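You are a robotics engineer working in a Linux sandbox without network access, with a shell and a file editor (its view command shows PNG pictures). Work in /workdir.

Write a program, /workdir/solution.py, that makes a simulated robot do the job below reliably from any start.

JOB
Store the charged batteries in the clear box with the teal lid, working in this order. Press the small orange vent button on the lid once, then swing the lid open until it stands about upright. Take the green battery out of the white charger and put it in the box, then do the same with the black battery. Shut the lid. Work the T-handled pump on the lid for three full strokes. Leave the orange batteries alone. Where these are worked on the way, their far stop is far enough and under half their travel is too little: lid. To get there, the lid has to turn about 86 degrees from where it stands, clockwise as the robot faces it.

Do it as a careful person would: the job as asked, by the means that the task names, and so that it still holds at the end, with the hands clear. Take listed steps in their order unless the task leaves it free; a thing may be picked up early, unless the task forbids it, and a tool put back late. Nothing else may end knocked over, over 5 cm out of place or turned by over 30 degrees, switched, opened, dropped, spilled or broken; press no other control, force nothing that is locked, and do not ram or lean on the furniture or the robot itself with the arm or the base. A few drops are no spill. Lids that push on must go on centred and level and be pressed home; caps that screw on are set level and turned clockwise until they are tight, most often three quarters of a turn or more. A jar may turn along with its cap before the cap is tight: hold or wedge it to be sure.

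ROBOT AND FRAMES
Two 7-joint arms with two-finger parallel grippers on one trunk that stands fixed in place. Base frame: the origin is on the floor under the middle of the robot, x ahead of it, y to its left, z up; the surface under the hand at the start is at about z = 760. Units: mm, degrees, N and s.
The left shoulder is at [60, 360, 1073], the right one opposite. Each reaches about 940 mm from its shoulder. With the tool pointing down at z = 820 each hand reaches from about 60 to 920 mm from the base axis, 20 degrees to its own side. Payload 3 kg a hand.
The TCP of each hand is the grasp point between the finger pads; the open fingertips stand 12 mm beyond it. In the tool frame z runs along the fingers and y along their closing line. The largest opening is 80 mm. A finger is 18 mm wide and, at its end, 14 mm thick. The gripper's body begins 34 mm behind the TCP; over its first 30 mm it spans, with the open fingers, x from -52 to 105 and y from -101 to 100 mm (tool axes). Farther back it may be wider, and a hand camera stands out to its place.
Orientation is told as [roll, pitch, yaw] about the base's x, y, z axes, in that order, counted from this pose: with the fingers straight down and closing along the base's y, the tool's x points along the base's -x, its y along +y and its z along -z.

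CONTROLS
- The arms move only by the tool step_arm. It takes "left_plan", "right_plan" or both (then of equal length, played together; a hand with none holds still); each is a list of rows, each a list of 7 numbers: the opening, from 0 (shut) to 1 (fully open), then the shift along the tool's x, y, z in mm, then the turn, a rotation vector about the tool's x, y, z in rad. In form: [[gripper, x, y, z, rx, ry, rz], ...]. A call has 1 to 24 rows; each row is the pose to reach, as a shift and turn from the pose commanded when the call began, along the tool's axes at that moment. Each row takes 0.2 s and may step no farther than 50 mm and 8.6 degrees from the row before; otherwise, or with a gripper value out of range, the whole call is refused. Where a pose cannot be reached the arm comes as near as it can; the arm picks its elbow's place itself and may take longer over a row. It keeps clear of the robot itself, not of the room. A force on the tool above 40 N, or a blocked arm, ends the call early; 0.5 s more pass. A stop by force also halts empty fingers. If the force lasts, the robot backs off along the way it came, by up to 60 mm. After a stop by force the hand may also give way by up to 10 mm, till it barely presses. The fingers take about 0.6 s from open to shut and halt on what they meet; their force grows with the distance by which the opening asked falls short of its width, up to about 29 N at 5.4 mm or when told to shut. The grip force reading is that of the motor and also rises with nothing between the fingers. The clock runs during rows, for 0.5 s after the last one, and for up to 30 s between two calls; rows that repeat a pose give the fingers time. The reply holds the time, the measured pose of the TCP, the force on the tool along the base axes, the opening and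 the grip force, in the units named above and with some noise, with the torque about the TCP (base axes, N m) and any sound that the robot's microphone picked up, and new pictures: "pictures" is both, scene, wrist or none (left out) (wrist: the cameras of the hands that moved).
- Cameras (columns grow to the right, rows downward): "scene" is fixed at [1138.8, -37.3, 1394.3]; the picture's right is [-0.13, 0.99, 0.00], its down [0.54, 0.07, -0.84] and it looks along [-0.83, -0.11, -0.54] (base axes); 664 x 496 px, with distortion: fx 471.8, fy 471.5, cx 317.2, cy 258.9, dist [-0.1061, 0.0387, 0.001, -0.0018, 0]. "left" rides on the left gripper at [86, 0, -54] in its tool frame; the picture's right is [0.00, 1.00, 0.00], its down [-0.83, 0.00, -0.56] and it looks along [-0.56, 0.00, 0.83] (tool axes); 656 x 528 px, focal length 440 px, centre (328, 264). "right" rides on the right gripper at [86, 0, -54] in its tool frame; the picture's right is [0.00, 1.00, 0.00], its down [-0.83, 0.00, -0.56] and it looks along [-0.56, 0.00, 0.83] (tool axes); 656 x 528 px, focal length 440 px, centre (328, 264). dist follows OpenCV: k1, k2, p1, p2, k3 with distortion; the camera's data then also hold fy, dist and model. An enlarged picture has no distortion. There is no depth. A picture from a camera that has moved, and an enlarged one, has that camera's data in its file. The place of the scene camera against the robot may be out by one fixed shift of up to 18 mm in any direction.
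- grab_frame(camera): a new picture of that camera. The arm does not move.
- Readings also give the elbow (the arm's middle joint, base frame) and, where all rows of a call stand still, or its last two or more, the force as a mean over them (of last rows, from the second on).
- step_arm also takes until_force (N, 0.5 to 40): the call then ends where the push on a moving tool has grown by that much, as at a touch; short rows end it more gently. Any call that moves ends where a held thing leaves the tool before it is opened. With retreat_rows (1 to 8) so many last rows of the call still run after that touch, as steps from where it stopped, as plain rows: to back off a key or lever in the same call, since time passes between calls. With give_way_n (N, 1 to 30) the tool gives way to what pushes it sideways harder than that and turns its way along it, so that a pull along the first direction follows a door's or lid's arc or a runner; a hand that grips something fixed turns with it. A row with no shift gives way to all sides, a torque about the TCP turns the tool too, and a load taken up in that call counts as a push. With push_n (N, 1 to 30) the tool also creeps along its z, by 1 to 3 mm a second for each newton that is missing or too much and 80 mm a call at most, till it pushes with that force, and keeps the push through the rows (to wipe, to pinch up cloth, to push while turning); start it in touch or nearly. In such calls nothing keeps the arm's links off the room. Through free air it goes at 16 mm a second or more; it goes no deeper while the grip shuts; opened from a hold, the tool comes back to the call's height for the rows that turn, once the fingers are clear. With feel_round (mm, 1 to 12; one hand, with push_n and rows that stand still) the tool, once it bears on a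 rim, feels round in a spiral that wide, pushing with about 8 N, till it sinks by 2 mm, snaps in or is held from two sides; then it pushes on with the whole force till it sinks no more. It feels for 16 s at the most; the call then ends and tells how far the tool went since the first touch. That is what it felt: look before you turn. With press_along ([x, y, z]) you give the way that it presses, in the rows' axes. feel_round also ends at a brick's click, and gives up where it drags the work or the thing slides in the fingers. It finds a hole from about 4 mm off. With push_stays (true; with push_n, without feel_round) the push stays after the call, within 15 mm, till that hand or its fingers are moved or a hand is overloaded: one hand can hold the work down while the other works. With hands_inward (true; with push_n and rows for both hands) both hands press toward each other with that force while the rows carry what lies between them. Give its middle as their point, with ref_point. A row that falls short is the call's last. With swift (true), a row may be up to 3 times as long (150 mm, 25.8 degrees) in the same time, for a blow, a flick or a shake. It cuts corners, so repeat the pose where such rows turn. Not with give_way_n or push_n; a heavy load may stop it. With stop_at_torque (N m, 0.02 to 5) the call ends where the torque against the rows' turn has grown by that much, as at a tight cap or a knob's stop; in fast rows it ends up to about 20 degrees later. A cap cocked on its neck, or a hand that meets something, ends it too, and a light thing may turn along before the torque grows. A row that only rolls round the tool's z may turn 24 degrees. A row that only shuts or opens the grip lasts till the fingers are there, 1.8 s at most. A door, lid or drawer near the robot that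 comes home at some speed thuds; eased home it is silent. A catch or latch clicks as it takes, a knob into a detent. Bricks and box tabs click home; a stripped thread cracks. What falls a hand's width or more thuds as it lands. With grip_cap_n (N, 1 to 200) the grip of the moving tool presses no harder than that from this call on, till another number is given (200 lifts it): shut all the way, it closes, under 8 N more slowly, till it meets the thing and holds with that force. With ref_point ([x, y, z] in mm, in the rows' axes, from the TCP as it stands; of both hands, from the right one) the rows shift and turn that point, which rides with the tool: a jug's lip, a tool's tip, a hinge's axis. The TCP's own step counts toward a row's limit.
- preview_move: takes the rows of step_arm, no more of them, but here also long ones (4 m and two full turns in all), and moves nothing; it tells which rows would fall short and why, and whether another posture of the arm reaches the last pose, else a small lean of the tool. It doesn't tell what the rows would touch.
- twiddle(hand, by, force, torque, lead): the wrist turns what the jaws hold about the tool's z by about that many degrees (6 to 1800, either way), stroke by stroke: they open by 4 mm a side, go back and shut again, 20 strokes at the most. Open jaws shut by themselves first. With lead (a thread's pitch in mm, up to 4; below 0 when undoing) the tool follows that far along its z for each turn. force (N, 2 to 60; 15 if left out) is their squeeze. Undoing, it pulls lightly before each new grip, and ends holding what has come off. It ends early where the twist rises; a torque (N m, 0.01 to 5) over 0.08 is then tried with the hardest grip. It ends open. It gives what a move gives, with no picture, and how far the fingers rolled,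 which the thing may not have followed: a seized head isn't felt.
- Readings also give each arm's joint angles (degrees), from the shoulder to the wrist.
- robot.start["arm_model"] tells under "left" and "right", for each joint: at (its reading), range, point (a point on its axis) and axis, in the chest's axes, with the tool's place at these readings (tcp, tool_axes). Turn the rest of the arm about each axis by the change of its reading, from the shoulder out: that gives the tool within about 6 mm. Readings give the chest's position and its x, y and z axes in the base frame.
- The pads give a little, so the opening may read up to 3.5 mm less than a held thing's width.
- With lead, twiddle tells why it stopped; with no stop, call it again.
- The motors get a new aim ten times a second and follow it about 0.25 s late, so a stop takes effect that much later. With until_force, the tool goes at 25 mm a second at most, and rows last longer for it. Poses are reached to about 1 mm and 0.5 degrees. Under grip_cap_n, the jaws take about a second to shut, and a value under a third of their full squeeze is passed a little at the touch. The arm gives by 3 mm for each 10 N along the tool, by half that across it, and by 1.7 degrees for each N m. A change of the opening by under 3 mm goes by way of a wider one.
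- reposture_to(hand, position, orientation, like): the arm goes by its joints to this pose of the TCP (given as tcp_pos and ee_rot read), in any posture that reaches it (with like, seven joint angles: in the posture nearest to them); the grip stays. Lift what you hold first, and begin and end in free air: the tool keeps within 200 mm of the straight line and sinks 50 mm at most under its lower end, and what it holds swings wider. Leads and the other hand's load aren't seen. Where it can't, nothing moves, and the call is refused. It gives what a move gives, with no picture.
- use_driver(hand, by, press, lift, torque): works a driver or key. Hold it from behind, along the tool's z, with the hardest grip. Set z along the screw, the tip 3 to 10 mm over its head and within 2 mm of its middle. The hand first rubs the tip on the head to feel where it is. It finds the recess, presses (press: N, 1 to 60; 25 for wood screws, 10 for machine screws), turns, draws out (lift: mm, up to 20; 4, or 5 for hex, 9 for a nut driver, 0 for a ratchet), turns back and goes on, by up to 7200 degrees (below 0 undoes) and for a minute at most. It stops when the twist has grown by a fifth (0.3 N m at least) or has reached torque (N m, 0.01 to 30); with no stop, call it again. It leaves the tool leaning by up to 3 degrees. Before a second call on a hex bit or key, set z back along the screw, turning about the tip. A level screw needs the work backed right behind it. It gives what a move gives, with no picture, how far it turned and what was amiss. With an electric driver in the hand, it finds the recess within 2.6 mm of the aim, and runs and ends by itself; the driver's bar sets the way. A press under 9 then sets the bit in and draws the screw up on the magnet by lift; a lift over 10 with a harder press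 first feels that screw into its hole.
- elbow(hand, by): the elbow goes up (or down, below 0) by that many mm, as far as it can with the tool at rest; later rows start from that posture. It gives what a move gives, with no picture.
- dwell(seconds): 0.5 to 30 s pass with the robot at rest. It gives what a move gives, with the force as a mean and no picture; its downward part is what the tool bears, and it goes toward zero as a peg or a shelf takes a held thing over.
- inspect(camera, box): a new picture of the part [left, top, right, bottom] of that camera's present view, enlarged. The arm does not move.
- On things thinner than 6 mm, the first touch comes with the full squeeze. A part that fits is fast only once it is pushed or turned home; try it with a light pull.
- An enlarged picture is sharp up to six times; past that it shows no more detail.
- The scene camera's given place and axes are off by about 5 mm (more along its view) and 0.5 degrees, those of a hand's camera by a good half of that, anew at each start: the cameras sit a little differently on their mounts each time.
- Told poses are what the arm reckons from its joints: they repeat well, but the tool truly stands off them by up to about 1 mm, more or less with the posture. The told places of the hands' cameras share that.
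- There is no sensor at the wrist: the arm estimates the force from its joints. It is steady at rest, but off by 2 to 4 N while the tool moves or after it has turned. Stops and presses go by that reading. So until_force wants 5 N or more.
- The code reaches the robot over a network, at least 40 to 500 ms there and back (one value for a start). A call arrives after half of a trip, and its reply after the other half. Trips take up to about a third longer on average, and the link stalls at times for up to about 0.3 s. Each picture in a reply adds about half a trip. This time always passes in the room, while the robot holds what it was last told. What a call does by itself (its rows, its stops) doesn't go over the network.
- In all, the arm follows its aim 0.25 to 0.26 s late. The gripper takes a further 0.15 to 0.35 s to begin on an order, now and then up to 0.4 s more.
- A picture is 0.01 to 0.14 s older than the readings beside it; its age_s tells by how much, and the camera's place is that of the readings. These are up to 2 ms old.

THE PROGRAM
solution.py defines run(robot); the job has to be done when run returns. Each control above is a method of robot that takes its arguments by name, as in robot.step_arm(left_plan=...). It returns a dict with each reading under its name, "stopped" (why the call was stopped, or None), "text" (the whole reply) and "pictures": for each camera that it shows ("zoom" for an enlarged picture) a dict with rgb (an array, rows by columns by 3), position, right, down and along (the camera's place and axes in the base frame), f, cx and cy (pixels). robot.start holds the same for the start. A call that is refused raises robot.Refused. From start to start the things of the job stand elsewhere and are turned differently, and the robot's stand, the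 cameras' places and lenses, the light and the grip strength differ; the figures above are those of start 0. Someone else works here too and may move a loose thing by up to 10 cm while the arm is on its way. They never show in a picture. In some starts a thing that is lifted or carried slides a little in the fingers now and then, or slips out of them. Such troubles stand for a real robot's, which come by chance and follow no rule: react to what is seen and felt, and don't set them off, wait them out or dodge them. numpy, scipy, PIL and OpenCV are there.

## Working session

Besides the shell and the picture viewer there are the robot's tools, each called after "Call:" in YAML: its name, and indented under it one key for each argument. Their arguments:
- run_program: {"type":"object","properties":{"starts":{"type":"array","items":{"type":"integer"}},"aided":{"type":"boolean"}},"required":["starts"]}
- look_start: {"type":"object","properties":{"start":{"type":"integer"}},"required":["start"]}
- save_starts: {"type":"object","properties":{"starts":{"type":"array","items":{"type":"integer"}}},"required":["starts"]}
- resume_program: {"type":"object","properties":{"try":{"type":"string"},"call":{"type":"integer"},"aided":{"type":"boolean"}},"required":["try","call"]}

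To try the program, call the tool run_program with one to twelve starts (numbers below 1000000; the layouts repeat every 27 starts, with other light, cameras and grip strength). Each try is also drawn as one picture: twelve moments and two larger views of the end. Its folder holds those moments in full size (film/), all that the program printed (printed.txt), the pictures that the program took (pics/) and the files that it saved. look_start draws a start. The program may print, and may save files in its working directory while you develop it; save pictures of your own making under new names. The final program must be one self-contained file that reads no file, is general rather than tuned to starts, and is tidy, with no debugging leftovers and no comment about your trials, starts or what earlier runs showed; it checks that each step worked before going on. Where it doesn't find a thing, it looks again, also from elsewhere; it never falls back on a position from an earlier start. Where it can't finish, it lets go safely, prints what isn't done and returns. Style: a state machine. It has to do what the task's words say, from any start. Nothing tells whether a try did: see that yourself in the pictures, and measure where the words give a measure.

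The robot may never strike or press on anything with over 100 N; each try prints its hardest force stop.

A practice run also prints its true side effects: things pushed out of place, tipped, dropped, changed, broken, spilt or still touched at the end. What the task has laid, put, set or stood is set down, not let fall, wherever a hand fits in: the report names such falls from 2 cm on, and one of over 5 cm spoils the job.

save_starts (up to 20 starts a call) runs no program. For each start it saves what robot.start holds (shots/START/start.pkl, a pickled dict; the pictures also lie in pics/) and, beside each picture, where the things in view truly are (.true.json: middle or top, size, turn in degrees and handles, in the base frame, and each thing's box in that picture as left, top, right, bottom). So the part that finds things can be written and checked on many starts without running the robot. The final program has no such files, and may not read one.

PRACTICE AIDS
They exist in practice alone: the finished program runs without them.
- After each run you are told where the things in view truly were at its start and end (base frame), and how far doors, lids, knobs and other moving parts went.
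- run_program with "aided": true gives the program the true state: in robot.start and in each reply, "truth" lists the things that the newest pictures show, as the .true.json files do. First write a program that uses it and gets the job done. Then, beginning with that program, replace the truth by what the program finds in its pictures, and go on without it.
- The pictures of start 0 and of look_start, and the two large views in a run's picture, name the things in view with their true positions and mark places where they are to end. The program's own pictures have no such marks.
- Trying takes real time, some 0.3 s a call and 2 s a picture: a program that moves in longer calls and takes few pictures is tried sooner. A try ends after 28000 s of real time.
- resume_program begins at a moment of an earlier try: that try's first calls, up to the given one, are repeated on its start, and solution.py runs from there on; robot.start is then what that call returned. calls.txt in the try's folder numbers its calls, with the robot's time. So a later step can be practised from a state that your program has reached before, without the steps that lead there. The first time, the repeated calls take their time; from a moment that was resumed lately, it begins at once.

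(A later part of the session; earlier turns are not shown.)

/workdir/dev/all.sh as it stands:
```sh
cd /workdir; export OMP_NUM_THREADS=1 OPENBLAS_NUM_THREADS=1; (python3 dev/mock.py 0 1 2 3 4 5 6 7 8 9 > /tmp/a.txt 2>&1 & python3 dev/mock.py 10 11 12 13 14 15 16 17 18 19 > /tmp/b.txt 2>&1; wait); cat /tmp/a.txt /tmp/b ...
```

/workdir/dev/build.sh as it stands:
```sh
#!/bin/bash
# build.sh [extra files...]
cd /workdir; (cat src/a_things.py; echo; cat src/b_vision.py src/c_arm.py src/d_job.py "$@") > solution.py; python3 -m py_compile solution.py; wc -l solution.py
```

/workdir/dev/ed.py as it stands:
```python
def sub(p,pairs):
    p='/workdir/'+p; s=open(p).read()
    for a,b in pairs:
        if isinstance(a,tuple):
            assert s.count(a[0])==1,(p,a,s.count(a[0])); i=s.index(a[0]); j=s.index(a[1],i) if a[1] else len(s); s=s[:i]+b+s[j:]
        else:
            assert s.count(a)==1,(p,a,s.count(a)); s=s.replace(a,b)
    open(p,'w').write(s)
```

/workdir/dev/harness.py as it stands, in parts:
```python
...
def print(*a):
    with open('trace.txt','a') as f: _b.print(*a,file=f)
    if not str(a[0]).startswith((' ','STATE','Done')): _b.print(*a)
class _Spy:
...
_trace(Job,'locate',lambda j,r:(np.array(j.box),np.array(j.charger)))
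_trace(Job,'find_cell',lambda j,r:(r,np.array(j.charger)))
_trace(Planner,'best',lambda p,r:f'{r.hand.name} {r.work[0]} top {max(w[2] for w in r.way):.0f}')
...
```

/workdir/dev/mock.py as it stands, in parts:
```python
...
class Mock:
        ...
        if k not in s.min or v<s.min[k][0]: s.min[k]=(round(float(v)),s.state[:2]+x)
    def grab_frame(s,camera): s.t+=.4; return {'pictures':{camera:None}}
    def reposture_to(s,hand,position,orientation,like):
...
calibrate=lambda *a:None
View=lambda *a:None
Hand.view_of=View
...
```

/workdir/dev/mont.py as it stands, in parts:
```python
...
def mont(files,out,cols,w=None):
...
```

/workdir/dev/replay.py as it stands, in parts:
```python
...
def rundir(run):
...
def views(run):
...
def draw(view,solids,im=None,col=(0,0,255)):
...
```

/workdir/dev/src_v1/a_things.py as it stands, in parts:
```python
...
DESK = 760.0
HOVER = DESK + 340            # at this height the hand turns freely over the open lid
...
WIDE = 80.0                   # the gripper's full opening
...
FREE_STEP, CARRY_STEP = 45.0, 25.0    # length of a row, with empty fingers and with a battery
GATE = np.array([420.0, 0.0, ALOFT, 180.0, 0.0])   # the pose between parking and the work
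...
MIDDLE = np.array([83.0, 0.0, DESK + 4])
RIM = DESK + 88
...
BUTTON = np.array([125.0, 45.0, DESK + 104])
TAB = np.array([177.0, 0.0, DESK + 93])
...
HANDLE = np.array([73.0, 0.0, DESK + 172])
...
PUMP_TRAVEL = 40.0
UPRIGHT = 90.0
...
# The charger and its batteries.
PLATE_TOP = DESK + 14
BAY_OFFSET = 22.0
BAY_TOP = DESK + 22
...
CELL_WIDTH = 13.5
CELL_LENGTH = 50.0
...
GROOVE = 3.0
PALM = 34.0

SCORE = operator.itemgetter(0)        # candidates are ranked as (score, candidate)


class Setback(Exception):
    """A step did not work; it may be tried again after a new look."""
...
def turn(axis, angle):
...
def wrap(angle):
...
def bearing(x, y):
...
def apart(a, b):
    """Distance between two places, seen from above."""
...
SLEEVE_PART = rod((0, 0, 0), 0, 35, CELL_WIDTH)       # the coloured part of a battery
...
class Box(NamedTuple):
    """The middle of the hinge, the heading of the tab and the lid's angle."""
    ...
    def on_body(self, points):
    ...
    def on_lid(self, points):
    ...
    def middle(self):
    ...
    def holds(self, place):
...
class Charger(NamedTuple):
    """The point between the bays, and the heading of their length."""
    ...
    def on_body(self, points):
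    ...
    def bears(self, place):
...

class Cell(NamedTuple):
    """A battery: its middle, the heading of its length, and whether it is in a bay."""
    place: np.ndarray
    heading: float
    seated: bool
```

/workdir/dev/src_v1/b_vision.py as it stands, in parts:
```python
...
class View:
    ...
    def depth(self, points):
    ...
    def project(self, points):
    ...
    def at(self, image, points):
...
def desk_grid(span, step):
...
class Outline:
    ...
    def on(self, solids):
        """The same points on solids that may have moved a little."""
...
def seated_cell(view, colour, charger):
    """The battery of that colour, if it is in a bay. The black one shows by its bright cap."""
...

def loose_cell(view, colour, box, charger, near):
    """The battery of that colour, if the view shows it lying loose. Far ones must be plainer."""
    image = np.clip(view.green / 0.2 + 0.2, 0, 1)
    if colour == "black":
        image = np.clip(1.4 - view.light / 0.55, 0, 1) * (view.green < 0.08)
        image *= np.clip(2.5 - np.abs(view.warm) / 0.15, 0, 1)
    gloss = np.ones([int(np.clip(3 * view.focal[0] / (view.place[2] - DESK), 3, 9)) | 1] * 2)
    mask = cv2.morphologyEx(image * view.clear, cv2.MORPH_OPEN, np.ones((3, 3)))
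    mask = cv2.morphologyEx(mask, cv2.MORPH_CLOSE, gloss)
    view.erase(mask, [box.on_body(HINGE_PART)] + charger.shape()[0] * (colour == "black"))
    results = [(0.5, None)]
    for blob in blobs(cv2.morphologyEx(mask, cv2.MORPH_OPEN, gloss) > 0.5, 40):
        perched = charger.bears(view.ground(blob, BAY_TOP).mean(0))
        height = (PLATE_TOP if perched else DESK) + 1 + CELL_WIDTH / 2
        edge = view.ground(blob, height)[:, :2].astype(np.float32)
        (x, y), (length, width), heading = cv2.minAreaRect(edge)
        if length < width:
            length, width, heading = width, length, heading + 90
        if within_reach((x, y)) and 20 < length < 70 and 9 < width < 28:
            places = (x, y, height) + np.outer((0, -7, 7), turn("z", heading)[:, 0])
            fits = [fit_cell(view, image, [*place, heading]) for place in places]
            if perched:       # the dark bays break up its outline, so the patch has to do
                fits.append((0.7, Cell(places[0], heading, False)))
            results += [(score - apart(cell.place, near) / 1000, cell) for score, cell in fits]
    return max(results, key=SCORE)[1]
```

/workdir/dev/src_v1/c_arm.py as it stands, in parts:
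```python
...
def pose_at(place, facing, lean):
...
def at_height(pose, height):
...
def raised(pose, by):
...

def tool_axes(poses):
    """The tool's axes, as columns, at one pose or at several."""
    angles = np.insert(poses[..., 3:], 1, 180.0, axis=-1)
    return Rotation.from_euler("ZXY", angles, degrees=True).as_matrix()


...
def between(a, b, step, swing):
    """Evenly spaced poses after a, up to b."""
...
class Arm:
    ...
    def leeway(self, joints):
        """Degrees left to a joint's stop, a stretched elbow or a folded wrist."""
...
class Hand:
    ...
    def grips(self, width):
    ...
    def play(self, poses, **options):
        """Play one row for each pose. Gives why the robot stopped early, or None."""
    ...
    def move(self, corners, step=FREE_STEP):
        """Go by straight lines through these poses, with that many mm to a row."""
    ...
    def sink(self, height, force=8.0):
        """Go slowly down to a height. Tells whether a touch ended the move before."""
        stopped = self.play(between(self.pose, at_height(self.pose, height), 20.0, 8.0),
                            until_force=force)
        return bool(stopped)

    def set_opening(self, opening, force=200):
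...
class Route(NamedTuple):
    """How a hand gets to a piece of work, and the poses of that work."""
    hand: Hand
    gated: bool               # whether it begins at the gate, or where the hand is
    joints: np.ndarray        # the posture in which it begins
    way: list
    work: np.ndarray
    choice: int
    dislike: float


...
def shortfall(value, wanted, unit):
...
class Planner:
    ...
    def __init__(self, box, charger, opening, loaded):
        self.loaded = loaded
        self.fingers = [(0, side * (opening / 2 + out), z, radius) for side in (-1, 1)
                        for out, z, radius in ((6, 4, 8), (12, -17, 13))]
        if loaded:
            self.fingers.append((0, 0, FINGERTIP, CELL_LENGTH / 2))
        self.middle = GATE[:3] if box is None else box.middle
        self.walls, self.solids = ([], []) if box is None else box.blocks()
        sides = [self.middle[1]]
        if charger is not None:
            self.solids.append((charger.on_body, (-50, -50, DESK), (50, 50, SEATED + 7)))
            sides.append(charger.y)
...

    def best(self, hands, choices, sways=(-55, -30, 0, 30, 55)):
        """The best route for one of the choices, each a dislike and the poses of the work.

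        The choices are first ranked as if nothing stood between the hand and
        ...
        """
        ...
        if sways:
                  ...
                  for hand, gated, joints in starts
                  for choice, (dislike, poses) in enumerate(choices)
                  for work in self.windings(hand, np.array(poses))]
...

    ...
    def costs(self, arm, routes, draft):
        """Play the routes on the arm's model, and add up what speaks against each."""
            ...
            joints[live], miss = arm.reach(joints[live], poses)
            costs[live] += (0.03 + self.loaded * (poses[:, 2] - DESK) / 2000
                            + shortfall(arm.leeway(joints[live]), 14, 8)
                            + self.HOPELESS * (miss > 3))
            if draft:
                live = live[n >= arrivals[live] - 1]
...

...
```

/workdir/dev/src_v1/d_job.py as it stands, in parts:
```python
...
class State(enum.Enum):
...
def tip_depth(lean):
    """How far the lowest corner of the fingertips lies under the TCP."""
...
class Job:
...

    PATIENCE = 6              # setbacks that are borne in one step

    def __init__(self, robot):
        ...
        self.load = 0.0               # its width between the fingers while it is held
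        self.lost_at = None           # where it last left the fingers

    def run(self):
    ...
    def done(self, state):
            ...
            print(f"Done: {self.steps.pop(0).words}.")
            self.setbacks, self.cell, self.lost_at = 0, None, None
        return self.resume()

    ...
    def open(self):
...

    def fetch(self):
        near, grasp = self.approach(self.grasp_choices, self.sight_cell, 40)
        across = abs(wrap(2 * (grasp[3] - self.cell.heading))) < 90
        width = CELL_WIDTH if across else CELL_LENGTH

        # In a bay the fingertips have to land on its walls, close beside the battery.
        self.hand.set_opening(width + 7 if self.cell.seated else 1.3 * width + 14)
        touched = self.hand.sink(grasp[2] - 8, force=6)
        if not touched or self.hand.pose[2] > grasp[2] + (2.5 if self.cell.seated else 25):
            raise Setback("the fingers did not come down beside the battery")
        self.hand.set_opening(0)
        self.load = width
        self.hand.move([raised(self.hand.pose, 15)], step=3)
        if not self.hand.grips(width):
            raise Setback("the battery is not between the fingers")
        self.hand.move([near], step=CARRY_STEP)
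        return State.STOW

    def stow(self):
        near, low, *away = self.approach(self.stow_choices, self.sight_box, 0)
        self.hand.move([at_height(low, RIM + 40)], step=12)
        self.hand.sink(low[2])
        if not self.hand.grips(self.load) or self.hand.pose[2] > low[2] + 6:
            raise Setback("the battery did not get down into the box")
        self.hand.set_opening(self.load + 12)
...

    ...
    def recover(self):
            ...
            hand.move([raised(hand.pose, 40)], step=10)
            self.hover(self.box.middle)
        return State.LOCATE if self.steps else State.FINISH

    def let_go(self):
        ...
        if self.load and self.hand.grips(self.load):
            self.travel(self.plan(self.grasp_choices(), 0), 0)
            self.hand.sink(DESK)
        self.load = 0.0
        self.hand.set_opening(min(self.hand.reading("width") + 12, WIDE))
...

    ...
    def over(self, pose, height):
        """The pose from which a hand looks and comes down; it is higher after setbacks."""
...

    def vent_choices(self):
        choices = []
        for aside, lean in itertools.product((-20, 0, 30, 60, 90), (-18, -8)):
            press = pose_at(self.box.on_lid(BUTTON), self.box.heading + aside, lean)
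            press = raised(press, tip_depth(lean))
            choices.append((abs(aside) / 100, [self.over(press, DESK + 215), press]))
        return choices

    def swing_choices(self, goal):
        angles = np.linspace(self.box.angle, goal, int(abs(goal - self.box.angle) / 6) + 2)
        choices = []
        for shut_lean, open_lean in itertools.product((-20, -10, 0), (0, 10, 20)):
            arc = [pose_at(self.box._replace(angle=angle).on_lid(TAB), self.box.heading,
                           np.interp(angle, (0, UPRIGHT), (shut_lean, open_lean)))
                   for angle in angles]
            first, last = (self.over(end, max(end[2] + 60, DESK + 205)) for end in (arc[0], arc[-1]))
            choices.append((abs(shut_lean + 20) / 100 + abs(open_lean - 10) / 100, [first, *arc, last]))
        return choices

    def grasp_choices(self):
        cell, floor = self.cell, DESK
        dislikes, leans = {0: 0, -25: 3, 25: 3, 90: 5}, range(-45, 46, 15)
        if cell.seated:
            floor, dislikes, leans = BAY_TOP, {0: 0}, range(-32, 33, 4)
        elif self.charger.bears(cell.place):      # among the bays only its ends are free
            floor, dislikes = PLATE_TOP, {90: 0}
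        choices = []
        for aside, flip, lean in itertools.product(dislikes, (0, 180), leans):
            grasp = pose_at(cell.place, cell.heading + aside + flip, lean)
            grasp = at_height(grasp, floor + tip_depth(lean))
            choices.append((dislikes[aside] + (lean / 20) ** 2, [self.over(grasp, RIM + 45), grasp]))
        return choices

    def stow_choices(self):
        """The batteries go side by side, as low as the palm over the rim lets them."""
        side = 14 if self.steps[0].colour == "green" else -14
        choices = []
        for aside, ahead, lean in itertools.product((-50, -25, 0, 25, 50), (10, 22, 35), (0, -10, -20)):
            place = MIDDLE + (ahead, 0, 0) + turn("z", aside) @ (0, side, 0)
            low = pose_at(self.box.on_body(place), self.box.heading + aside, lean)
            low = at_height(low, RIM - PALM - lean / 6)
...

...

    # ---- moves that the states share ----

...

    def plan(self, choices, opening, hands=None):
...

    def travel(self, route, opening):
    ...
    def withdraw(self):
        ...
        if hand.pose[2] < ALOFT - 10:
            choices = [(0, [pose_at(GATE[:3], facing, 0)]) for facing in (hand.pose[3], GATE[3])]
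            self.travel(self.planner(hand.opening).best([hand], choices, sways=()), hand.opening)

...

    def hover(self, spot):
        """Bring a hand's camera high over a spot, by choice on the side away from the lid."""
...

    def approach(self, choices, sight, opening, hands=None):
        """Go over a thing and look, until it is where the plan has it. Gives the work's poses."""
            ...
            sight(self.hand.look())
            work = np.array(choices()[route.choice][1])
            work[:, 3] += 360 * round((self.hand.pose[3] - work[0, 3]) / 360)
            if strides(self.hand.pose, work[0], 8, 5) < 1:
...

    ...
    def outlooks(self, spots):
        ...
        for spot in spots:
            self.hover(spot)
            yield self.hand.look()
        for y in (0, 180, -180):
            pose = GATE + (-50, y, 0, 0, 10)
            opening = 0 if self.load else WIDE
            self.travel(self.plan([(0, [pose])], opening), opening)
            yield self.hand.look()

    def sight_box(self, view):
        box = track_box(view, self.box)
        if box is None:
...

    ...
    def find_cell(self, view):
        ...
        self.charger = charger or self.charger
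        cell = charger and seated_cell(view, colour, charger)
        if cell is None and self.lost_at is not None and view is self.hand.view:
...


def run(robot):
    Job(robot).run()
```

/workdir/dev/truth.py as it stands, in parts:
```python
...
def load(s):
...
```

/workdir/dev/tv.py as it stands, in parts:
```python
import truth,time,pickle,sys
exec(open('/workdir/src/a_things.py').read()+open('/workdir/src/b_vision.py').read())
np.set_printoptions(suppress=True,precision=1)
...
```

```bash
cd /workdir && cat > /tmp/t.py <<'E'
exec(open('/workdir/dev/replay.py').read().split("if __name__")[0])
ims=[]
of=fit_cell
def fit_cell(v,i,g):
    r=of(v,i,g); print(np.array(g),round(r[0],2),r[1].place); return r
for n,c,v,B,bats in views('9.2'):
    if n in(86,):
        view=v; ch=Charger(690.8,-179.2,0)
        image = np.clip(1.4 - view.light / 0.55, 0, 1) * (view.green < 0.08)
        image *= np.clip(2.5 - np.abs(view.warm) / 0.15, 0, 1)
        r=loose_cell(v,'black',Box(444.7,-64.6,71.3,88.4),ch,(609,-112)); print(r)
        im=draw(v,[SLEEVE_PART@turn('z',r.heading).T+r.place])
        ims+=[im,cv2.cvtColor((image*255).astype(np.uint8),8)]
mont(ims,'/tmp/m.jpg',2,800)
E
python3 /tmp/t.py
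```

```text
[ 293.6 -151.4  767.8   65.7] 0.34 [ 295.3 -147.3  767.3]
[ 290.7 -157.8  767.8   65.7] 0.22 [ 290.6 -159.5  767.8]
[ 296.5 -145.   767.8   65.7] 0.06 [ 299.6 -139.1  766.9]
[ 377.7 -121.   767.8  135.8] 0.54 [ 375.3 -124.2  768.2]
[ 382.8 -125.8  767.8  135.8] 0.54 [ 377.  -125.4  768.9]
[ 372.7 -116.1  767.8  135.8] 0.57 [ 373.8 -123.4  767.5]
[448.4 -66.2 767.8 163.5] 0.73 [444.5 -66.3 768.4]
[455.1 -68.2 767.8 163.5] 0.71 [445.4 -66.8 769.2]
[441.7 -64.2 767.8 163.5] 0.7 [443.5 -66.3 767.5]
[686.  -62.8 767.8  17.5] 0.57 [685.2 -61.4 767.6]
[679.3 -64.9 767.8  17.5] 0.52 [684.4 -61.6 767.8]
[692.7 -60.7 767.8  17.5] 0.52 [686.  -61.2 767.6]
Cell(place=array([444.5, -66.3, 768.4]), heading=np.float64(164.7343907372264), seated=False)
```

View /tmp/m.jpg

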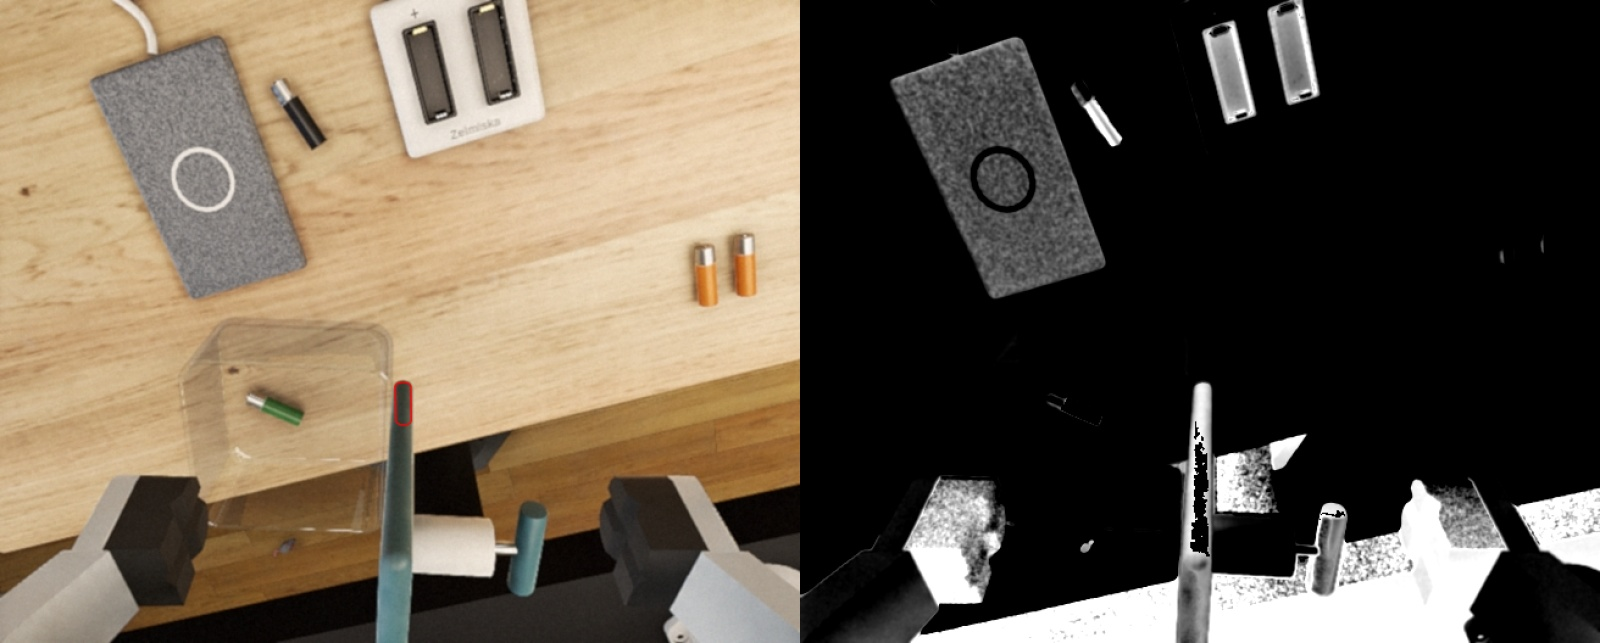

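```bash
cd /workdir && cat > /tmp/t.py <<'E'
exec(open('/workdir/dev/replay.py').read().split("if __name__")[0])
L=pickle.load(open(rundir('9.14')+'/log.pkl','rb'))
for n in (0,75,79):
  for t in L[n][2]['truth']:
    if 'batter' in t['name'] or 'pad' in t['name']: print(n,t)
print({t['name'] for t in L[0][2]['truth']})
E
python3 /tmp/t.py | cut -c1-330; ls -la runs/*/log.pkl | awk '{print $5,$9}'
```

```text
0 {'name': 'rechargeable battery', 'centre': [640.0, -8.0, 786.0], 'size': [13.0, 50.0, 13.0], 'yaw': -90.0, 'tilt': 0, 'foot_top_z': [779.0, 792.0]}
0 {'name': 'rechargeable battery', 'centre': [640.0, -52.0, 786.0], 'size': [13.0, 50.0, 13.0], 'yaw': -90.0, 'tilt': 0, 'foot_top_z': [779.0, 792.0]}
0 {'name': 'charging pad plug', 'centre': [888.0, 190.0, 940.0], 'size': [36.0, 40.0, 43.0], 'yaw': -90.0, 'tilt': 90, 'foot_top_z': [920.0, 960.0]}
75 {'name': 'rechargeable battery', 'centre': [485.0, -6.0, 771.0], 'size': [13.0, 50.0, 13.0], 'yaw': 63.0, 'tilt': 90, 'foot_top_z': [764.0, 777.0]}
75 {'name': 'rechargeable battery', 'centre': [635.0, -43.0, 789.0], 'size': [13.0, 50.0, 13.0], 'yaw': 140.0, 'tilt': 135, 'foot_top_z': [779.0, 798.0]}
75 {'name': 'battery charger', 'centre': [638.0, -30.0, 772.0], 'size': [100.0, 100.0, 25.0], 'yaw': -90.0, 'tilt': 0, 'foot_top_z': [760.0, 785.0]}
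75 {'name': 'battery charger cord', 'centre': [821.0, -25.0, 797.0], 'corners': [[880.0, -34.0, 818.0], [879.0, -32.0, 861.0], [690.0, -30.0, 767.0], [690.0, -30.0, 767.0]], 'top_z': 910.0}
75 {'name': 'battery charger plug', 'centre': [888.0, -30.0, 940.0], 'size': [36.0, 40.0, 43.0], 'yaw': -90.0, 'tilt': 90, 'foot_top_z': [920.0, 960.0]}
75 {'name': 'charging pad', 'centre': [620.0, 170.0, 766.0], 'size': [100.0, 170.0, 12.0], 'yaw': -90.0, 'tilt': 0, 'foot_top_z': [760.0, 772.0]}
75 {'name': 'rechargeable battery', 'centre': [440.0, -180.0, 767.0], 'size': [13.0, 50.0, 13.0], 'yaw': -90.0, 'tilt': 0, 'foot_top_z': [760.0, 773.0]}
75 {'name': 'rechargeable battery', 'centre': [440.0, -210.0, 767.0], 'size': [13.0, 50.0, 13.0], 'yaw': -90.0, 'tilt': 0, 'foot_top_z': [760.0, 773.0]}
79 {'name': 'rechargeable battery', 'centre': [485.0, -6.0, 771.0], 'size': [13.0, 50.0, 13.0], 'yaw': 63.0, 'tilt': 90, 'foot_top_z': [764.0, 777.0]}
79 {'name': 'rechargeable battery', 'centre': [635.0, -43.0, 789.0], 'size': [13.0, 50.0, 13.0], 'yaw': 140.0, 'tilt': 135, 'foot_top_z': [779.0, 798.0]}
79 {'name': 'rechargeable battery', 'centre': [440.0, -180.0, 767.0], 'size': [13.0, 50.0, 13.0], 'yaw': -90.0, 'tilt': 0, 'foot_top_z': [760.0, 773.0]}
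79 {'name': 'rechargeable battery', 'centre': [440.0, -210.0, 767.0], 'size': [13.0, 50.0, 13.0], 'yaw': -90.0, 'tilt': 0, 'foot_top_z': [760.0, 773.0]}
79 {'name': 'battery charger', 'centre': [638.0, -30.0, 772.0], 'size': [100.0, 100.0, 25.0], 'yaw': -90.0, 'tilt': 0, 'foot_top_z': [760.0, 785.0]}
79 {'name': 'charging pad', 'centre': [620.0, 170.0, 766.0], 'size': [100.0, 170.0, 12.0], 'yaw': -90.0, 'tilt': 0, 'foot_top_z': [760.0, 772.0]}
{'pump handle', 'desk fan', 'desk lamp', 'charging pad plug', 'vacuum box', 'vent key', 'desk fan vanes', 'rechargeable battery', 'lid'}
17374575 runs/002_start0/log.pkl
20616746 runs/003_start0/log.pkl
17647377 runs/004_start0/log.pkl
17394949 runs/005_start0/log.pkl
21096544 runs/006_start0/log.pkl
20016933 runs/007_start1/log.pkl
21067746 runs/007_start11/log.pkl
65066171 runs/007_start6/log.pkl
36590936 runs/008_start12/log.pkl
24085259 runs/008_start16/log.pkl
24051324 runs/008_start3/log.pkl
37469603 runs/008_start4/log.pkl
24078248 runs/008_start6/log.pkl
55850218 runs/008_start8/log.pkl
30395478 runs/009_start12/log.pkl
35306048 runs/009_start14/log.pkl
37189991 runs/009_start15/log.pkl
24007607 runs/009_start16/log.pkl
23009318 runs/009_start2/log.pkl
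25231497 runs/009_start4/log.pkl
24060836 runs/009_start5/log.pkl
23083197 runs/009_start7/log.pkl
23158608 runs/009_start8/log.pkl
```

```bash
cd /workdir && cat > /tmp/e.py <<'E'
import sys; sys.path.insert(0,'dev')
from ed import sub
sub('src/a_things.py',[
('PLATE_TOP = DESK + 14\n',''),
('''PALM = 34.0
''','''PALM = 34.0

# The opening for a battery, by the angle between its length and the hand's facing.
# At the narrowest one the fingertips land on the walls of a bay.
OPENINGS = {0: CELL_WIDTH + 7, 25: 31.0, 90: 79.0}
'''),
(('class Cell(NamedTuple):',None),'''class Cell(NamedTuple):
    """A battery: its middle, the heading of its length, and whether it is in a bay."""
    place: np.ndarray
    heading: float
    seated: bool
    clutter: np.ndarray = np.zeros((0, 3))    # spots near it where the desk is not bare

    def skew(self, grasp):
        return round(abs(wrap(2 * (grasp[3] - self.heading))) / 2)

    def clutter_under(self, grasp):
        """How many such spots the fingertips would come down on."""
        along, across, _ = np.abs((self.clutter - grasp[:3]) @ turn("z", grasp[3])).T
        return np.sum((along < 10) & (np.abs(across - OPENINGS[self.skew(grasp)] / 2 - 8) < 8))

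'''),
])
sub('src/c_arm.py',[
('''        """Go slowly down to a height. Tells whether a touch ended the move before."""
        stopped = self.play(between(self.pose, at_height(self.pose, height), 20.0, 8.0),
                            until_force=force)
        return bool(stopped)
''','''        """Go down to a height, slowly at the last. Tells whether a touch ended the move before."""
        brake = at_height(self.pose, min(height + 30, self.pose[2]))
        poses = between(self.pose, brake, 20, 8) + between(brake, at_height(brake, height), 2.5, 8)
        return bool(self.play(poses, until_force=force))
'''),
('''    choice: int
''','''    choice: tuple
'''),
('''        self.fingers = [(0, side * (opening / 2 + out), z, radius) for side in (-1, 1)
                        for out, z, radius in ((6, 4, 8), (12, -17, 13))]
''','''        self.fingers = [(0, side * (gap / 2 + out), z, radius)
                        for side in (-1, 1) for gap in (opening, opening / 4)
                        for out, z, radius in ((6, 4, 8), (12, -17, 13))]
'''),
('''"""The best route for one of the choices, each a dislike and the poses of the work.
''','''"""The best route for one of the choices, which each give a dislike and the work's poses.
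'''),
('in enumerate(choices)','in choices.items()'),
('''            costs[live] += (0.03 + self.loaded * (poses[:, 2] - DESK) / 2000
                            + shortfall(arm.leeway(joints[live]), 14, 8)
                            + self.HOPELESS * (miss > 3))
''','''            leeway = arm.leeway(joints[live])
            costs[live] += (0.03 + self.loaded * (poses[:, 2] - DESK) / 2000
                            + shortfall(leeway, 14, 8) + shortfall(leeway, 4, 1)
                            + shortfall(-miss, -2, 0.25))
'''),
])
sub('src/d_job.py',[
('PATIENCE = 6 ','PATIENCE = 9 '),
('''        self.lost_at = None           # where it last left the fingers
''','''        self.lost_at = None           # where it went missing
        self.misses = []              # the skews of the grasps that did not get it
'''),
('self.setbacks, self.cell, self.lost_at = 0, None, None','self.setbacks, self.cell, self.lost_at, self.misses = 0, None, None, []'),
(('    def fetch(self):','    def stow(self):'),'''    def fetch(self):
        opening = 40 if self.cell.seated else WIDE
        _, near, grasp = self.approach(self.grasp_choices, self.sight_cell, opening)
        skew = self.cell.skew(grasp)
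        width = CELL_LENGTH if skew == 90 else CELL_WIDTH
        self.hand.opening = OPENINGS[skew]
        self.hand.move([near])
        touched = self.hand.sink(grasp[2] - 8, force=6)
        if touched and self.hand.pose[2] < grasp[2] + (2.5 if self.cell.seated else 26):
            self.hand.set_opening(0)
        if not self.hand.grips(width):
            self.lost_at = self.cell.place
            self.misses.append(skew)
            raise Setback("the fingers did not get hold of the battery")
        self.load = width
        self.hand.move([raised(self.hand.pose, 15)], step=3)
        self.hand.move([near], step=CARRY_STEP)
        self.check_load()
        return State.STOW

'''),
('''        near, low, *away = self.approach(self.stow_choices, self.sight_box, 0)
''','''        _, low, *away = self.approach(self.stow_choices, self.sight_box, 0)
        self.check_load()
'''),
('''        if not self.hand.grips(self.load) or self.hand.pose[2] > low[2] + 6:
''','''        self.check_load()
        if self.hand.pose[2] > low[2] + 6:
'''),
('''            self.travel(self.plan(self.grasp_choices(), 0), 0)
            self.hand.sink(DESK)
''','''            route = self.plan(self.grasp_choices(), 0)
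            self.travel(route._replace(way=[*route.way, route.work[1]]), 0)
            self.hand.sink(route.work[2][2] - 8, force=6)
'''),
(('    def vent_choices(self):','    # ---- moves that the states share'),'''    def vent_choices(self):
        choices = {}
        for aside, lean in itertools.product((-20, 0, 30, 60, 90), (-18, -8)):
            press = pose_at(self.box.on_lid(BUTTON), self.box.heading + aside, lean)
            press = raised(press, tip_depth(lean))
            choices[aside, lean] = abs(aside) / 100, [self.over(press, DESK + 215), press]
        return choices

    def swing_choices(self, goal):
        angles = np.linspace(self.box.angle, goal, int(abs(goal - self.box.angle) / 6) + 2)
        choices = {}
        for leans in itertools.product((-20, -10, 0), (0, 10, 20)):     # when shut, and when open
            arc = [pose_at(self.box._replace(angle=angle).on_lid(TAB), self.box.heading,
                           np.interp(angle, (0, UPRIGHT), leans)) for angle in angles]
            ends = [self.over(end, max(end[2] + 60, DESK + 205)) for end in (arc[0], arc[-1])]
            choices[leans] = apart(leans, (-20, 10)) / 100, [ends[0], *arc, ends[1]]
        return choices

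    def grasp_choices(self):
        """A loose battery may also be taken askew, by its ends or off its middle."""
        cell = self.cell
        floor, dislikes, shifts, leans = BAY_TOP, {0: 0}, [0], range(-32, 33, 4)
        if not cell.seated:
            floor, dislikes = DESK, {0: 0, -25: 4, 25: 4, 90: 3}
            shifts, leans = (0, -5, 5), range(-30, 46, 15)
        choices = {}
        for aside, flip, shift, lean in itertools.product(dislikes, (0, 180), shifts, leans):
            grasp = ahead(pose_at(cell.place, cell.heading + aside + flip, lean), shift)
            grasp = at_height(grasp, floor + tip_depth(lean))
            near = self.over(grasp, RIM + 45)
            look = ahead(near, 2 * max(-12 - lean, 0))
            dislike = (dislikes[aside] + abs(shift) / 2 + (lean / 20) ** 2
                       + cell.clutter_under(grasp) + 40 * self.misses.count(abs(aside)))
            choices[aside, flip, shift, lean] = dislike, [look, near, grasp]
        return choices

    def stow_choices(self):
        """The batteries go side by side, as low as the palm over the rim lets them."""
        side = 14 if self.steps[0].colour == "green" else -14
        choices = {}
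        for aside, shift, lean in itertools.product(range(-50, 51, 25), (10, 22, 35), (0, -10, -20)):
            place = MIDDLE + (shift, 0, 0) + turn("z", aside) @ (0, side, 0)
            low = pose_at(self.box.on_body(place), self.box.heading + aside, lean)
            low = at_height(low, RIM - PALM - lean / 6)
            near = self.over(low, RIM + 105)
            look = pose_at((*low[:2], RIM + 170), low[3], 0)
            choices[aside, shift, lean] = abs(aside) / 25 - lean / 20, [near, low, near, look]
        return choices

    def pump_choices(self):
        choices = {}
        for aside in (-90, 90):
            low = raised(pose_at(self.box.on_body(HANDLE), self.box.heading + aside, 0), GROOVE)
            choices[aside] = 0, [self.over(low, DESK + 255), low, raised(low, PUMP_TRAVEL)]
        return choices

    def hover_choices(self, spot):
        """High over a spot, by choice with the camera on the side away from the lid."""
        facing = bearing(spot[0] - self.box.x, spot[1] - self.box.y)
        choices = {}
        for aside, shift in itertools.product(range(-180, 180, 30), (0, 90)):
            pose = ahead(pose_at((*spot[:2], HOVER), facing + aside, 12), shift)
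            choices[aside, shift] = (aside / 60) ** 2 + shift / 90, [pose]
        return choices

'''),
('''            choices = [(0, [pose_at(GATE[:3], facing, 0)]) for facing in (hand.pose[3], GATE[3])]
''','''            choices = {facing: (0, [pose_at(GATE[:3], facing, 0)])
                       for facing in (hand.pose[3], GATE[3])}
'''),
(('    def hover(self, spot):','    def approach('),'''    def visit(self, choices):
        opening = 0 if self.load else WIDE
        self.travel(self.plan(choices, opening), opening)

'''),
('            self.hover(self.box.middle)\n','            self.visit(self.hover_choices(self.box.middle))\n'),
('''            work = np.array(choices()[route.choice][1])
''','''            if route.choice not in choices():
                continue
            work = np.array(choices()[route.choice][1])
'''),
('''            self.hover(spot)
''','''            self.visit(self.hover_choices(spot))
'''),
('''            pose = GATE + (-50, y, 0, 0, 10)
            opening = 0 if self.load else WIDE
            self.travel(self.plan([(0, [pose])], opening), opening)
''','''            self.visit({y: (0, [GATE + (-50, y, 0, 0, 10)])})
'''),
('''    def sight_box(self, view):
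''','''    def check_load(self):
        if not self.hand.grips(self.load):
            raise Setback("the battery has left the fingers")

    def sight_box(self, view):
'''),
(('        cell = charger and seated_cell(view, colour, charger)','\n\ndef run(robot)'),'''        seated = charger and seated_cell(view, colour, charger)
        if view is not self.hand.view:        # the room's camera is too far from a loose one
            return seated
        if self.lost_at is None:
            if seated or not charger:
                return seated
            self.lost_at = charger.on_body((0, 0, DESK))
        return loose_cell(view, colour, self.box, self.charger, self.lost_at) or seated
'''),
])
sub('src/c_arm.py',[('''def tool_axes(poses):''','''def ahead(pose, by):
    return pose + (*turn("z", pose[3])[:, 0] * by, 0, 0)


def tool_axes(poses):''')])
sub('src/b_vision.py',[('PLATE_TOP if','DESK + 14 if'),
('def loose_cell(view','''def clutter_near(view, place):
    """Spots round a place that do not look like the bare desk."""
    spots = desk_grid(66, 3) + (*place[:2], DESK + 6)
    warm, seen = view.at(view.warm, spots), view.at(view.clear, spots) > 0.9
    wood = np.percentile(warm, 75)
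    return spots[seen & ((warm < wood - 0.17) | (warm > wood + 0.35))]


def loose_cell(view''')])
E
python3 /tmp/e.py && cat > /tmp/t.py <<'E'
exec(open('/workdir/dev/replay.py').read().split("if __name__")[0])
ims=[]
for run,ns in (('9.8',(37,33)),('9.2',(86,73,42)),('9.7',(38,34)),('9.14',(41,)),('9.4',range(30,75)),('9.5',range(30,50)),('9.12',range(30,50))):
  for n,c,v,B,bats in views(run):
    if n in ns and c!='scene':
        pts=[t['centre'] for t in bats if t['centre'][2]<769 and not(t['yaw']==-90 and t['tilt']==0)]
        if not pts: continue
        p=np.array(pts[0]); im=v.rgb[:,:,::-1].copy()
        px=v.project(p); h=80*v.focal[0]/v.depth(p); k=120/h
        M=np.array([[k,0,120-k*px[0]],[0,k,120-k*px[1]]]); im=cv2.warpAffine(im,M,(240,240))
        for q in v.project(clutter_near(v,p)): cv2.circle(im,tuple(int(x) for x in M@np.r_[q,1]),1,(0,0,255),-1)
        cv2.putText(im,f'{run} {n}',(1,12),0,.5,(255,0,0),1); ims.append(im)
mont(ims[:21],'/tmp/m.jpg',7,240)
E
python3 /tmp/t.py
```

```text
(no output)
```

View /tmp/m.jpg

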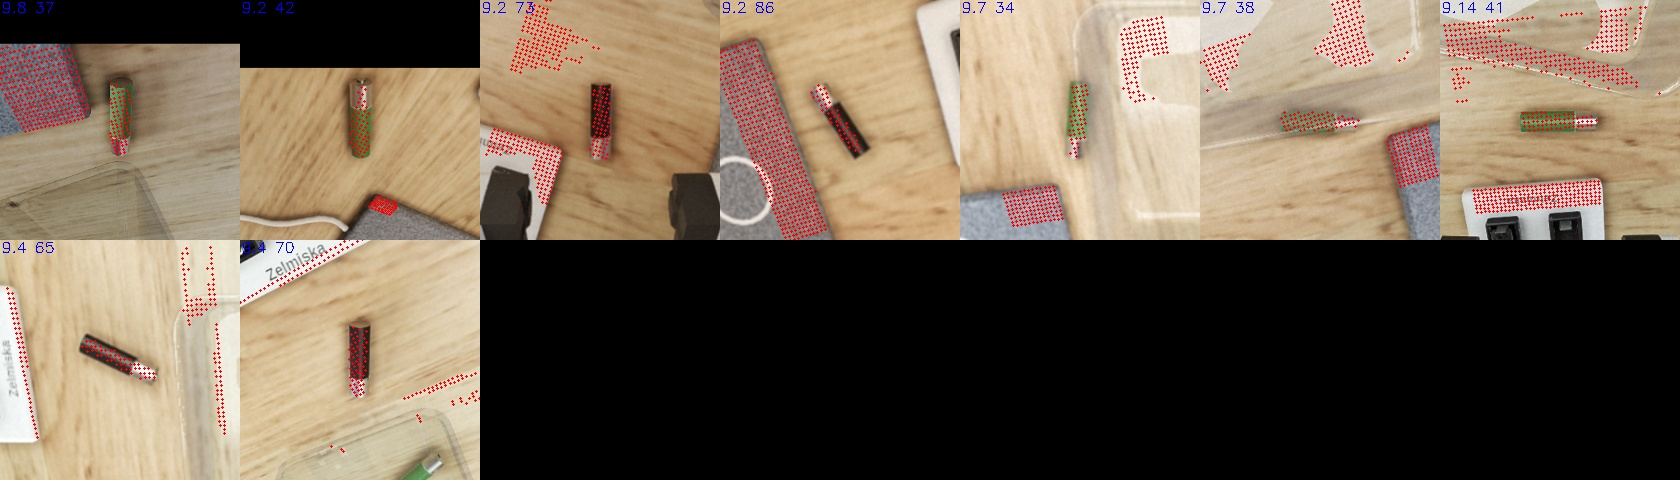

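```bash
cd /workdir && df -h . | tail -1; python3 - <<'E'
import sys; sys.path.insert(0,'dev')
from ed import sub
sub('dev/mock.py',[("{camera:None}","{camera:{'position':np.zeros(3)}}"),("View=lambda *a:None","View=lambda *a:0")])
E
cat > dev/scatter.py <<'E'

_NDROP={'g':3,'b':6}; _TRUTH=True
def _setup(job,spy):
    rng=np.random.default_rng(int(abs(spy.start['left_tcp_pos'][0])*10)+_SEED); left=dict(_NDROP); T0=spy.start['truth']
    C0=np.mean([t['centre'] for t in T0 if t['name']=='rechargeable battery' and t['centre'][2]>780],0)
    def true_cell(view,colour,box,charger,near):
        T=[r for n,k,r in spy.log if n=='grab_frame' and k['camera']!='scene'][-1]['truth']
        B=[t for t in T if t['name']=='rechargeable battery' and t['centre'][2]>700 and min(apart(t['centre'],C0+(-200,y,0)) for y in(-150,-180))>14]
        if colour=='green': B=[t for t in B if not(apart(t['centre'],charger.on_body((0,-22,0)))<8 and t['centre'][2]<788)]
        else:
            B.sort(key=lambda t:box.holds(np.array(t['centre'])))
            if B and box.holds(np.array(B[-1]['centre'])) and job.hand.pose[2]!=RIM+170: B=B[:-1]
        if not B: return None
        p=np.array(B[0]['centre'])
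        return Cell(p,(B[0]['yaw']+90)%180,False,np.zeros((0,3)) if charger.bears(p) else clutter_near(view,p))
    if _TRUTH: globals()['loose_cell']=true_cell
    stow=job.stow
    def scatter():
        c=job.steps[0].colour[0]
        if not left[c]: return stow()
        left[c]-=1
        for _ in range(30):
            kind=rng.choice(['charger','wall','pad','edge','line'],p=[.3,.22,.18,.12,.18] if c=='b' else [.2,.25,.2,.15,.2]); z=rng.uniform(815,850)
            if kind=='charger': p=job.charger.on_body((*rng.uniform(-30,30,2),0))
            if kind=='edge': p=job.charger.on_body(turn('z',rng.choice([90,180,270]))@(rng.uniform(58,75),rng.uniform(-50,50),0)); z=800
            if kind=='pad': p=C0+(rng.uniform(-130,20),rng.uniform(125,190),0); z=800
            if kind=='wall': p=job.box.on_body(MIDDLE+turn('z',rng.choice([-90,0,90]))@(rng.uniform(103,125),rng.uniform(-80,80),0)); z=870
            if kind=='line': p=C0+(job.box.middle-C0)*rng.uniform(.2,.6); z=900
            if kind=='line' and apart(p,job.box.middle)<130: continue
            if p[0]<C0[0]-205 or apart(p,C0+(-200,-165,0))<70: continue
            f=rng.uniform(0,180)
            try: route=job.plan({(k,l):(abs(l)/10,[pose_at((*p[:2],h),f+k,l) for h in(905,z)]) for k in(0,180) for l in(0,-15)},0)
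            except Setback: continue
            break
        job.travel(route,0); job.hand.move([route.work[-1]],step=15)
        job.hand.set_opening(job.load+20); job.hand.move([at_height(job.hand.pose,905)]); job.hand.set_opening(0)
        job.setbacks=0; job.misses=[]
        raise Setback(f'drop {c} {kind}')
    job.stow=scatter
_SEED=0
E
python3 - <<'E'
import sys; sys.path.insert(0,'/workdir/dev')
from ed import sub
sub('dev/harness.py',[("(r,np.array(j.charger))","(r and r[:3],j.charger and np.array(j.charger))"),
("""    if not str(a[0]).startswith((' ','STATE','Done')): _b.print(*a)""","""    if not str(a[0]).startswith((' ','STATE','Done','STOW: drop')): _b.print(str(a[0])[:45])""")])
E
timeout 550 bash dev/all.sh
```

```text
/dev/vda        252G  2.6G   79G   4% /
0 104 t219+12 ve:G61l104/-18^975 op:l104/0^965 fe:G15l0/4^1100 st:l104/0^1010 fe:G-33r360/-20^1010 st:r129/0^1100 sh:G61r104/0^1091 pu:r194/0^1015
      lamp66(pr) fan85(fe) wall150(fe) lee13(st) lid9(fe p0 F[0. 0.]) rim33(fe) 
1 77 t213+11 ve:G61l107/-18^975 op:l77/0^965 fe:G-34r180/-4^1100 st:r102/-10^1010 fe:r360/0^1010 st:r102/-10^953 sh:G-34l77/0^1091 pu:l167/0^1015
      lamp42(pr) fan86(st) wall189(st) lee14(sh) lid12(fe p1 F[-175.   50.]) rim35(fe) 
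2 71 t204+11 ve:G61l101/-18^1100 op:l71/0^965 fe:G-33r180/4^953 st:r406/-20^1010 fe:r360/-4^1100 st:r406/-20^953 sh:G-33l71/0^1091 pu:l161/0^1015
      lamp32(st) fan95(st) wall185(fe) lee22(st) lid16(ve p3 [-38.  -8. -68.]) rim44(sh) 
3 -75 t183+11 ve:G15r285/-18^975 op:r285/-10^965 fe:r180/-20^1010 st:r285/-10^953 fe:r180/-16^953 st:r285/-10^953 sh:r285/-0^1100 pu:r375/0^1015
      lamp11(pr) fan92(fe) wall210(fe) lee40(fe) lid15(ve p3 [-38.  -8. -68.]) rim45(fe) 
4 -91 t181+10 ve:G15r269/-18^1100 op:r269/0^965 fe:r360/-8^1100 st:r269/-20^953 fe:r360/-4^953 st:r269/0^953 sh:r269/0^1100 pu:r359/0^1015
      lamp62(pr) fan95(st) wall182(st) lee19(op) lid10(st p1 F[ 0. 82.]) rim44(sh) 
5 17 t194+11 ve:G-33l17/-18^1010 op:l17/-10^1010 fe:G-34r360/0^1100 st:r377/-20^953 fe:r360/0^1010 st:r377/-20^953 sh:r377/0^1100 pu:r287/0^1015
      lamp28(pr) fan94(st) wall189(st) lee29(fe) lid15(ve p3 [-38.   8. -68.]) rim44(sh) 
6 -15 t176+9 ve:G61r345/-18^1100 op:r345/-10^965 fe:r360/8^1100 st:r345/-20^953 fe:r360/0^1010 st:r345/-20^953 sh:r345/-0^1100 pu:r435/0^1015
      lamp73(pr) fan94(st) wall189(st) lee11(st) lid12(st p1 F[ 0. 82.]) rim43(fe) 
7 -98 t180+10 ve:G42r262/-18^1100 op:r262/-10^965 fe:r180/-8^1100 st:r262/-10^953 fe:r180/-4^953 st:r262/-10^953 sh:r262/-0^1100 pu:r352/0^1015
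      lamp68(pr) fan93(fe) wall248(st) lee12(fe) lid15(ve p3 [-38.  -8. -68.]) rim47(op) 
8 10 t182+11 ve:G-13l10/-18^1010 op:l10/-20^1010 fe:l0/0^1100 st:l10/-20^953 fe:l0/4^1010 st:l10/-20^953 sh:l10/10^1100 pu:l100/0^1015
      lamp37(ve) fan93(st) wall189(st) lee25(op) lid15(ve p3 [-38.   8. -68.]) rim49(op) 
9 -27 t180+9 ve:G61r333/-18^1010 op:r333/0^1100 fe:r360/-4^1100 st:r333/-20^953 fe:r360/0^1010 st:r333/-20^953 sh:r333/-0^1100 pu:r243/0^1015
      lamp58(pr) fan98(st) wall185(fe) lee23(fe) lid15(ve p3 [-38.  -8. -68.]) rim44(op) 
10 20 t199+11 ve:G-33l20/-18^1010 op:l20/-10^1010 fe:G15r360/0^1100 st:r380/-20^953 fe:r360/0^1010 st:r380/-20^953 sh:r380/-0^1100 pu:r290/0^1015
      lamp125(pr) fan94(st) wall189(st) lee20(op) lid15(ve p3 [-38.   8. -68.]) rim47(sh) 
11 75 t210+11 ve:G-33l105/-18^1100 op:l75/0^965 fe:l180/-12^1100 st:G-33l75/-10^1100 fe:l0/20^1100 st:G-33l75/-10^1100 sh:l75/20^1100 pu:l165/0^1015
      lamp32(sh) fan92(st) wall214(st) lee12(fe) lid16(ve p3 [-38.  -8. -68.]) rim44(sh) 
12 21 t180+10 ve:G-13l21/-18^1100 op:l21/-10^1010 fe:l0/0^953 st:l21/-20^953 fe:l0/-4^953 st:l21/-20^953 sh:l21/-0^1100 pu:l111/0^1015
      lamp94(pr) fan95(fe) wall185(fe) lee19(st) lid15(ve p3 [-38.   8. -68.]) rim47(sh) 
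13 -65 t184+10 ve:G42r295/-18^1100 op:r295/-10^965 fe:r180/-8^1100 st:r295/-10^953 fe:r180/-8^953 st:r295/-10^953 sh:r295/-0^1100 pu:r385/0^1015
      lamp104(op) fan93(st) wall253(st) lee31(fe) lid15(ve p3 [-38.  -8. -68.]) rim47(op) 
14 -17 t194+10 ve:G42r343/-18^1100 op:r343/-10^965 fe:G-34r180/4^953 st:r343/-20^953 fe:r180/0^953 st:r343/-20^953 sh:r343/10^1091 pu:r253/0^1015
      lamp42(pr) fan94(fe) wall233(st) lee36(op) lid15(ve p3 [-38.  -8. -68.]) rim28(fe) 
15 -89 t180+10 ve:G42r271/-18^975 op:r271/-10^965 fe:r360/16^1100 st:r271/-10^953 fe:r180/-12^953 st:r271/-10^953 sh:r271/-0^1100 pu:r181/0^1015
      lamp145(op) fan92(fe) wall208(fe) lee13(fe) lid15(ve p3 [-38.  -8. -68.]) rim47(op) 
16 -175 t198+10 ve:G-33l185/-18^975 op:l185/-20^965 fe:G42r360/24^1100 st:r185/-10^1100 fe:r180/-16^1100 st:r185/-10^1100 sh:r185/-0^1100 pu:r275/0^1015
      lamp127(op) fan92(st) wall220(st) lee21(st) lid10(fe p3 [   0.   60. -122.]) rim49(op) 
17 -79 t181+10 ve:G15r281/-18^975 op:r281/-10^965 fe:r180/-16^1100 st:r281/-10^953 fe:r180/-16^953 st:r281/-10^953 sh:r281/-0^1100 pu:r371/0^1015
      lamp83(op) fan92(fe) wall263(fe) lee13(op) lid15(ve p3 [-38.  -8. -68.]) rim47(op) 
18 82 t214+11 ve:G61l112/-18^975 op:l82/0^965 fe:G-13r180/8^1010 st:G61r107/-10^1100 fe:r180/4^1100 st:r107/-10^1100 sh:G-33l82/0^1091 pu:l172/0^1015
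      lamp52(pr) fan96(st) wall216(st) lee20(fe) lid14(fe p1 F[-175.   50.]) rim44(sh) 
19 83 t229+10 ve:G-34l113/-18^1100 op:G-13l83/0^1010 fe:l180/-4^1100 st:l83/0^1010 fe:G-34r180/8^953 st:G61r108/-10^1100 sh:G-13l83/0^1091 pu:l-7/0^1015
      lamp34(pr) fan94(fe) wall194(st) lee12(fe) lid10(fe p1 F[-175.   50.]) rim44(sh) 
```

```bash
cd /workdir && bash dev/build.sh dev/harness.py dev/scatter.py
```

```text
1423 solution.py
```

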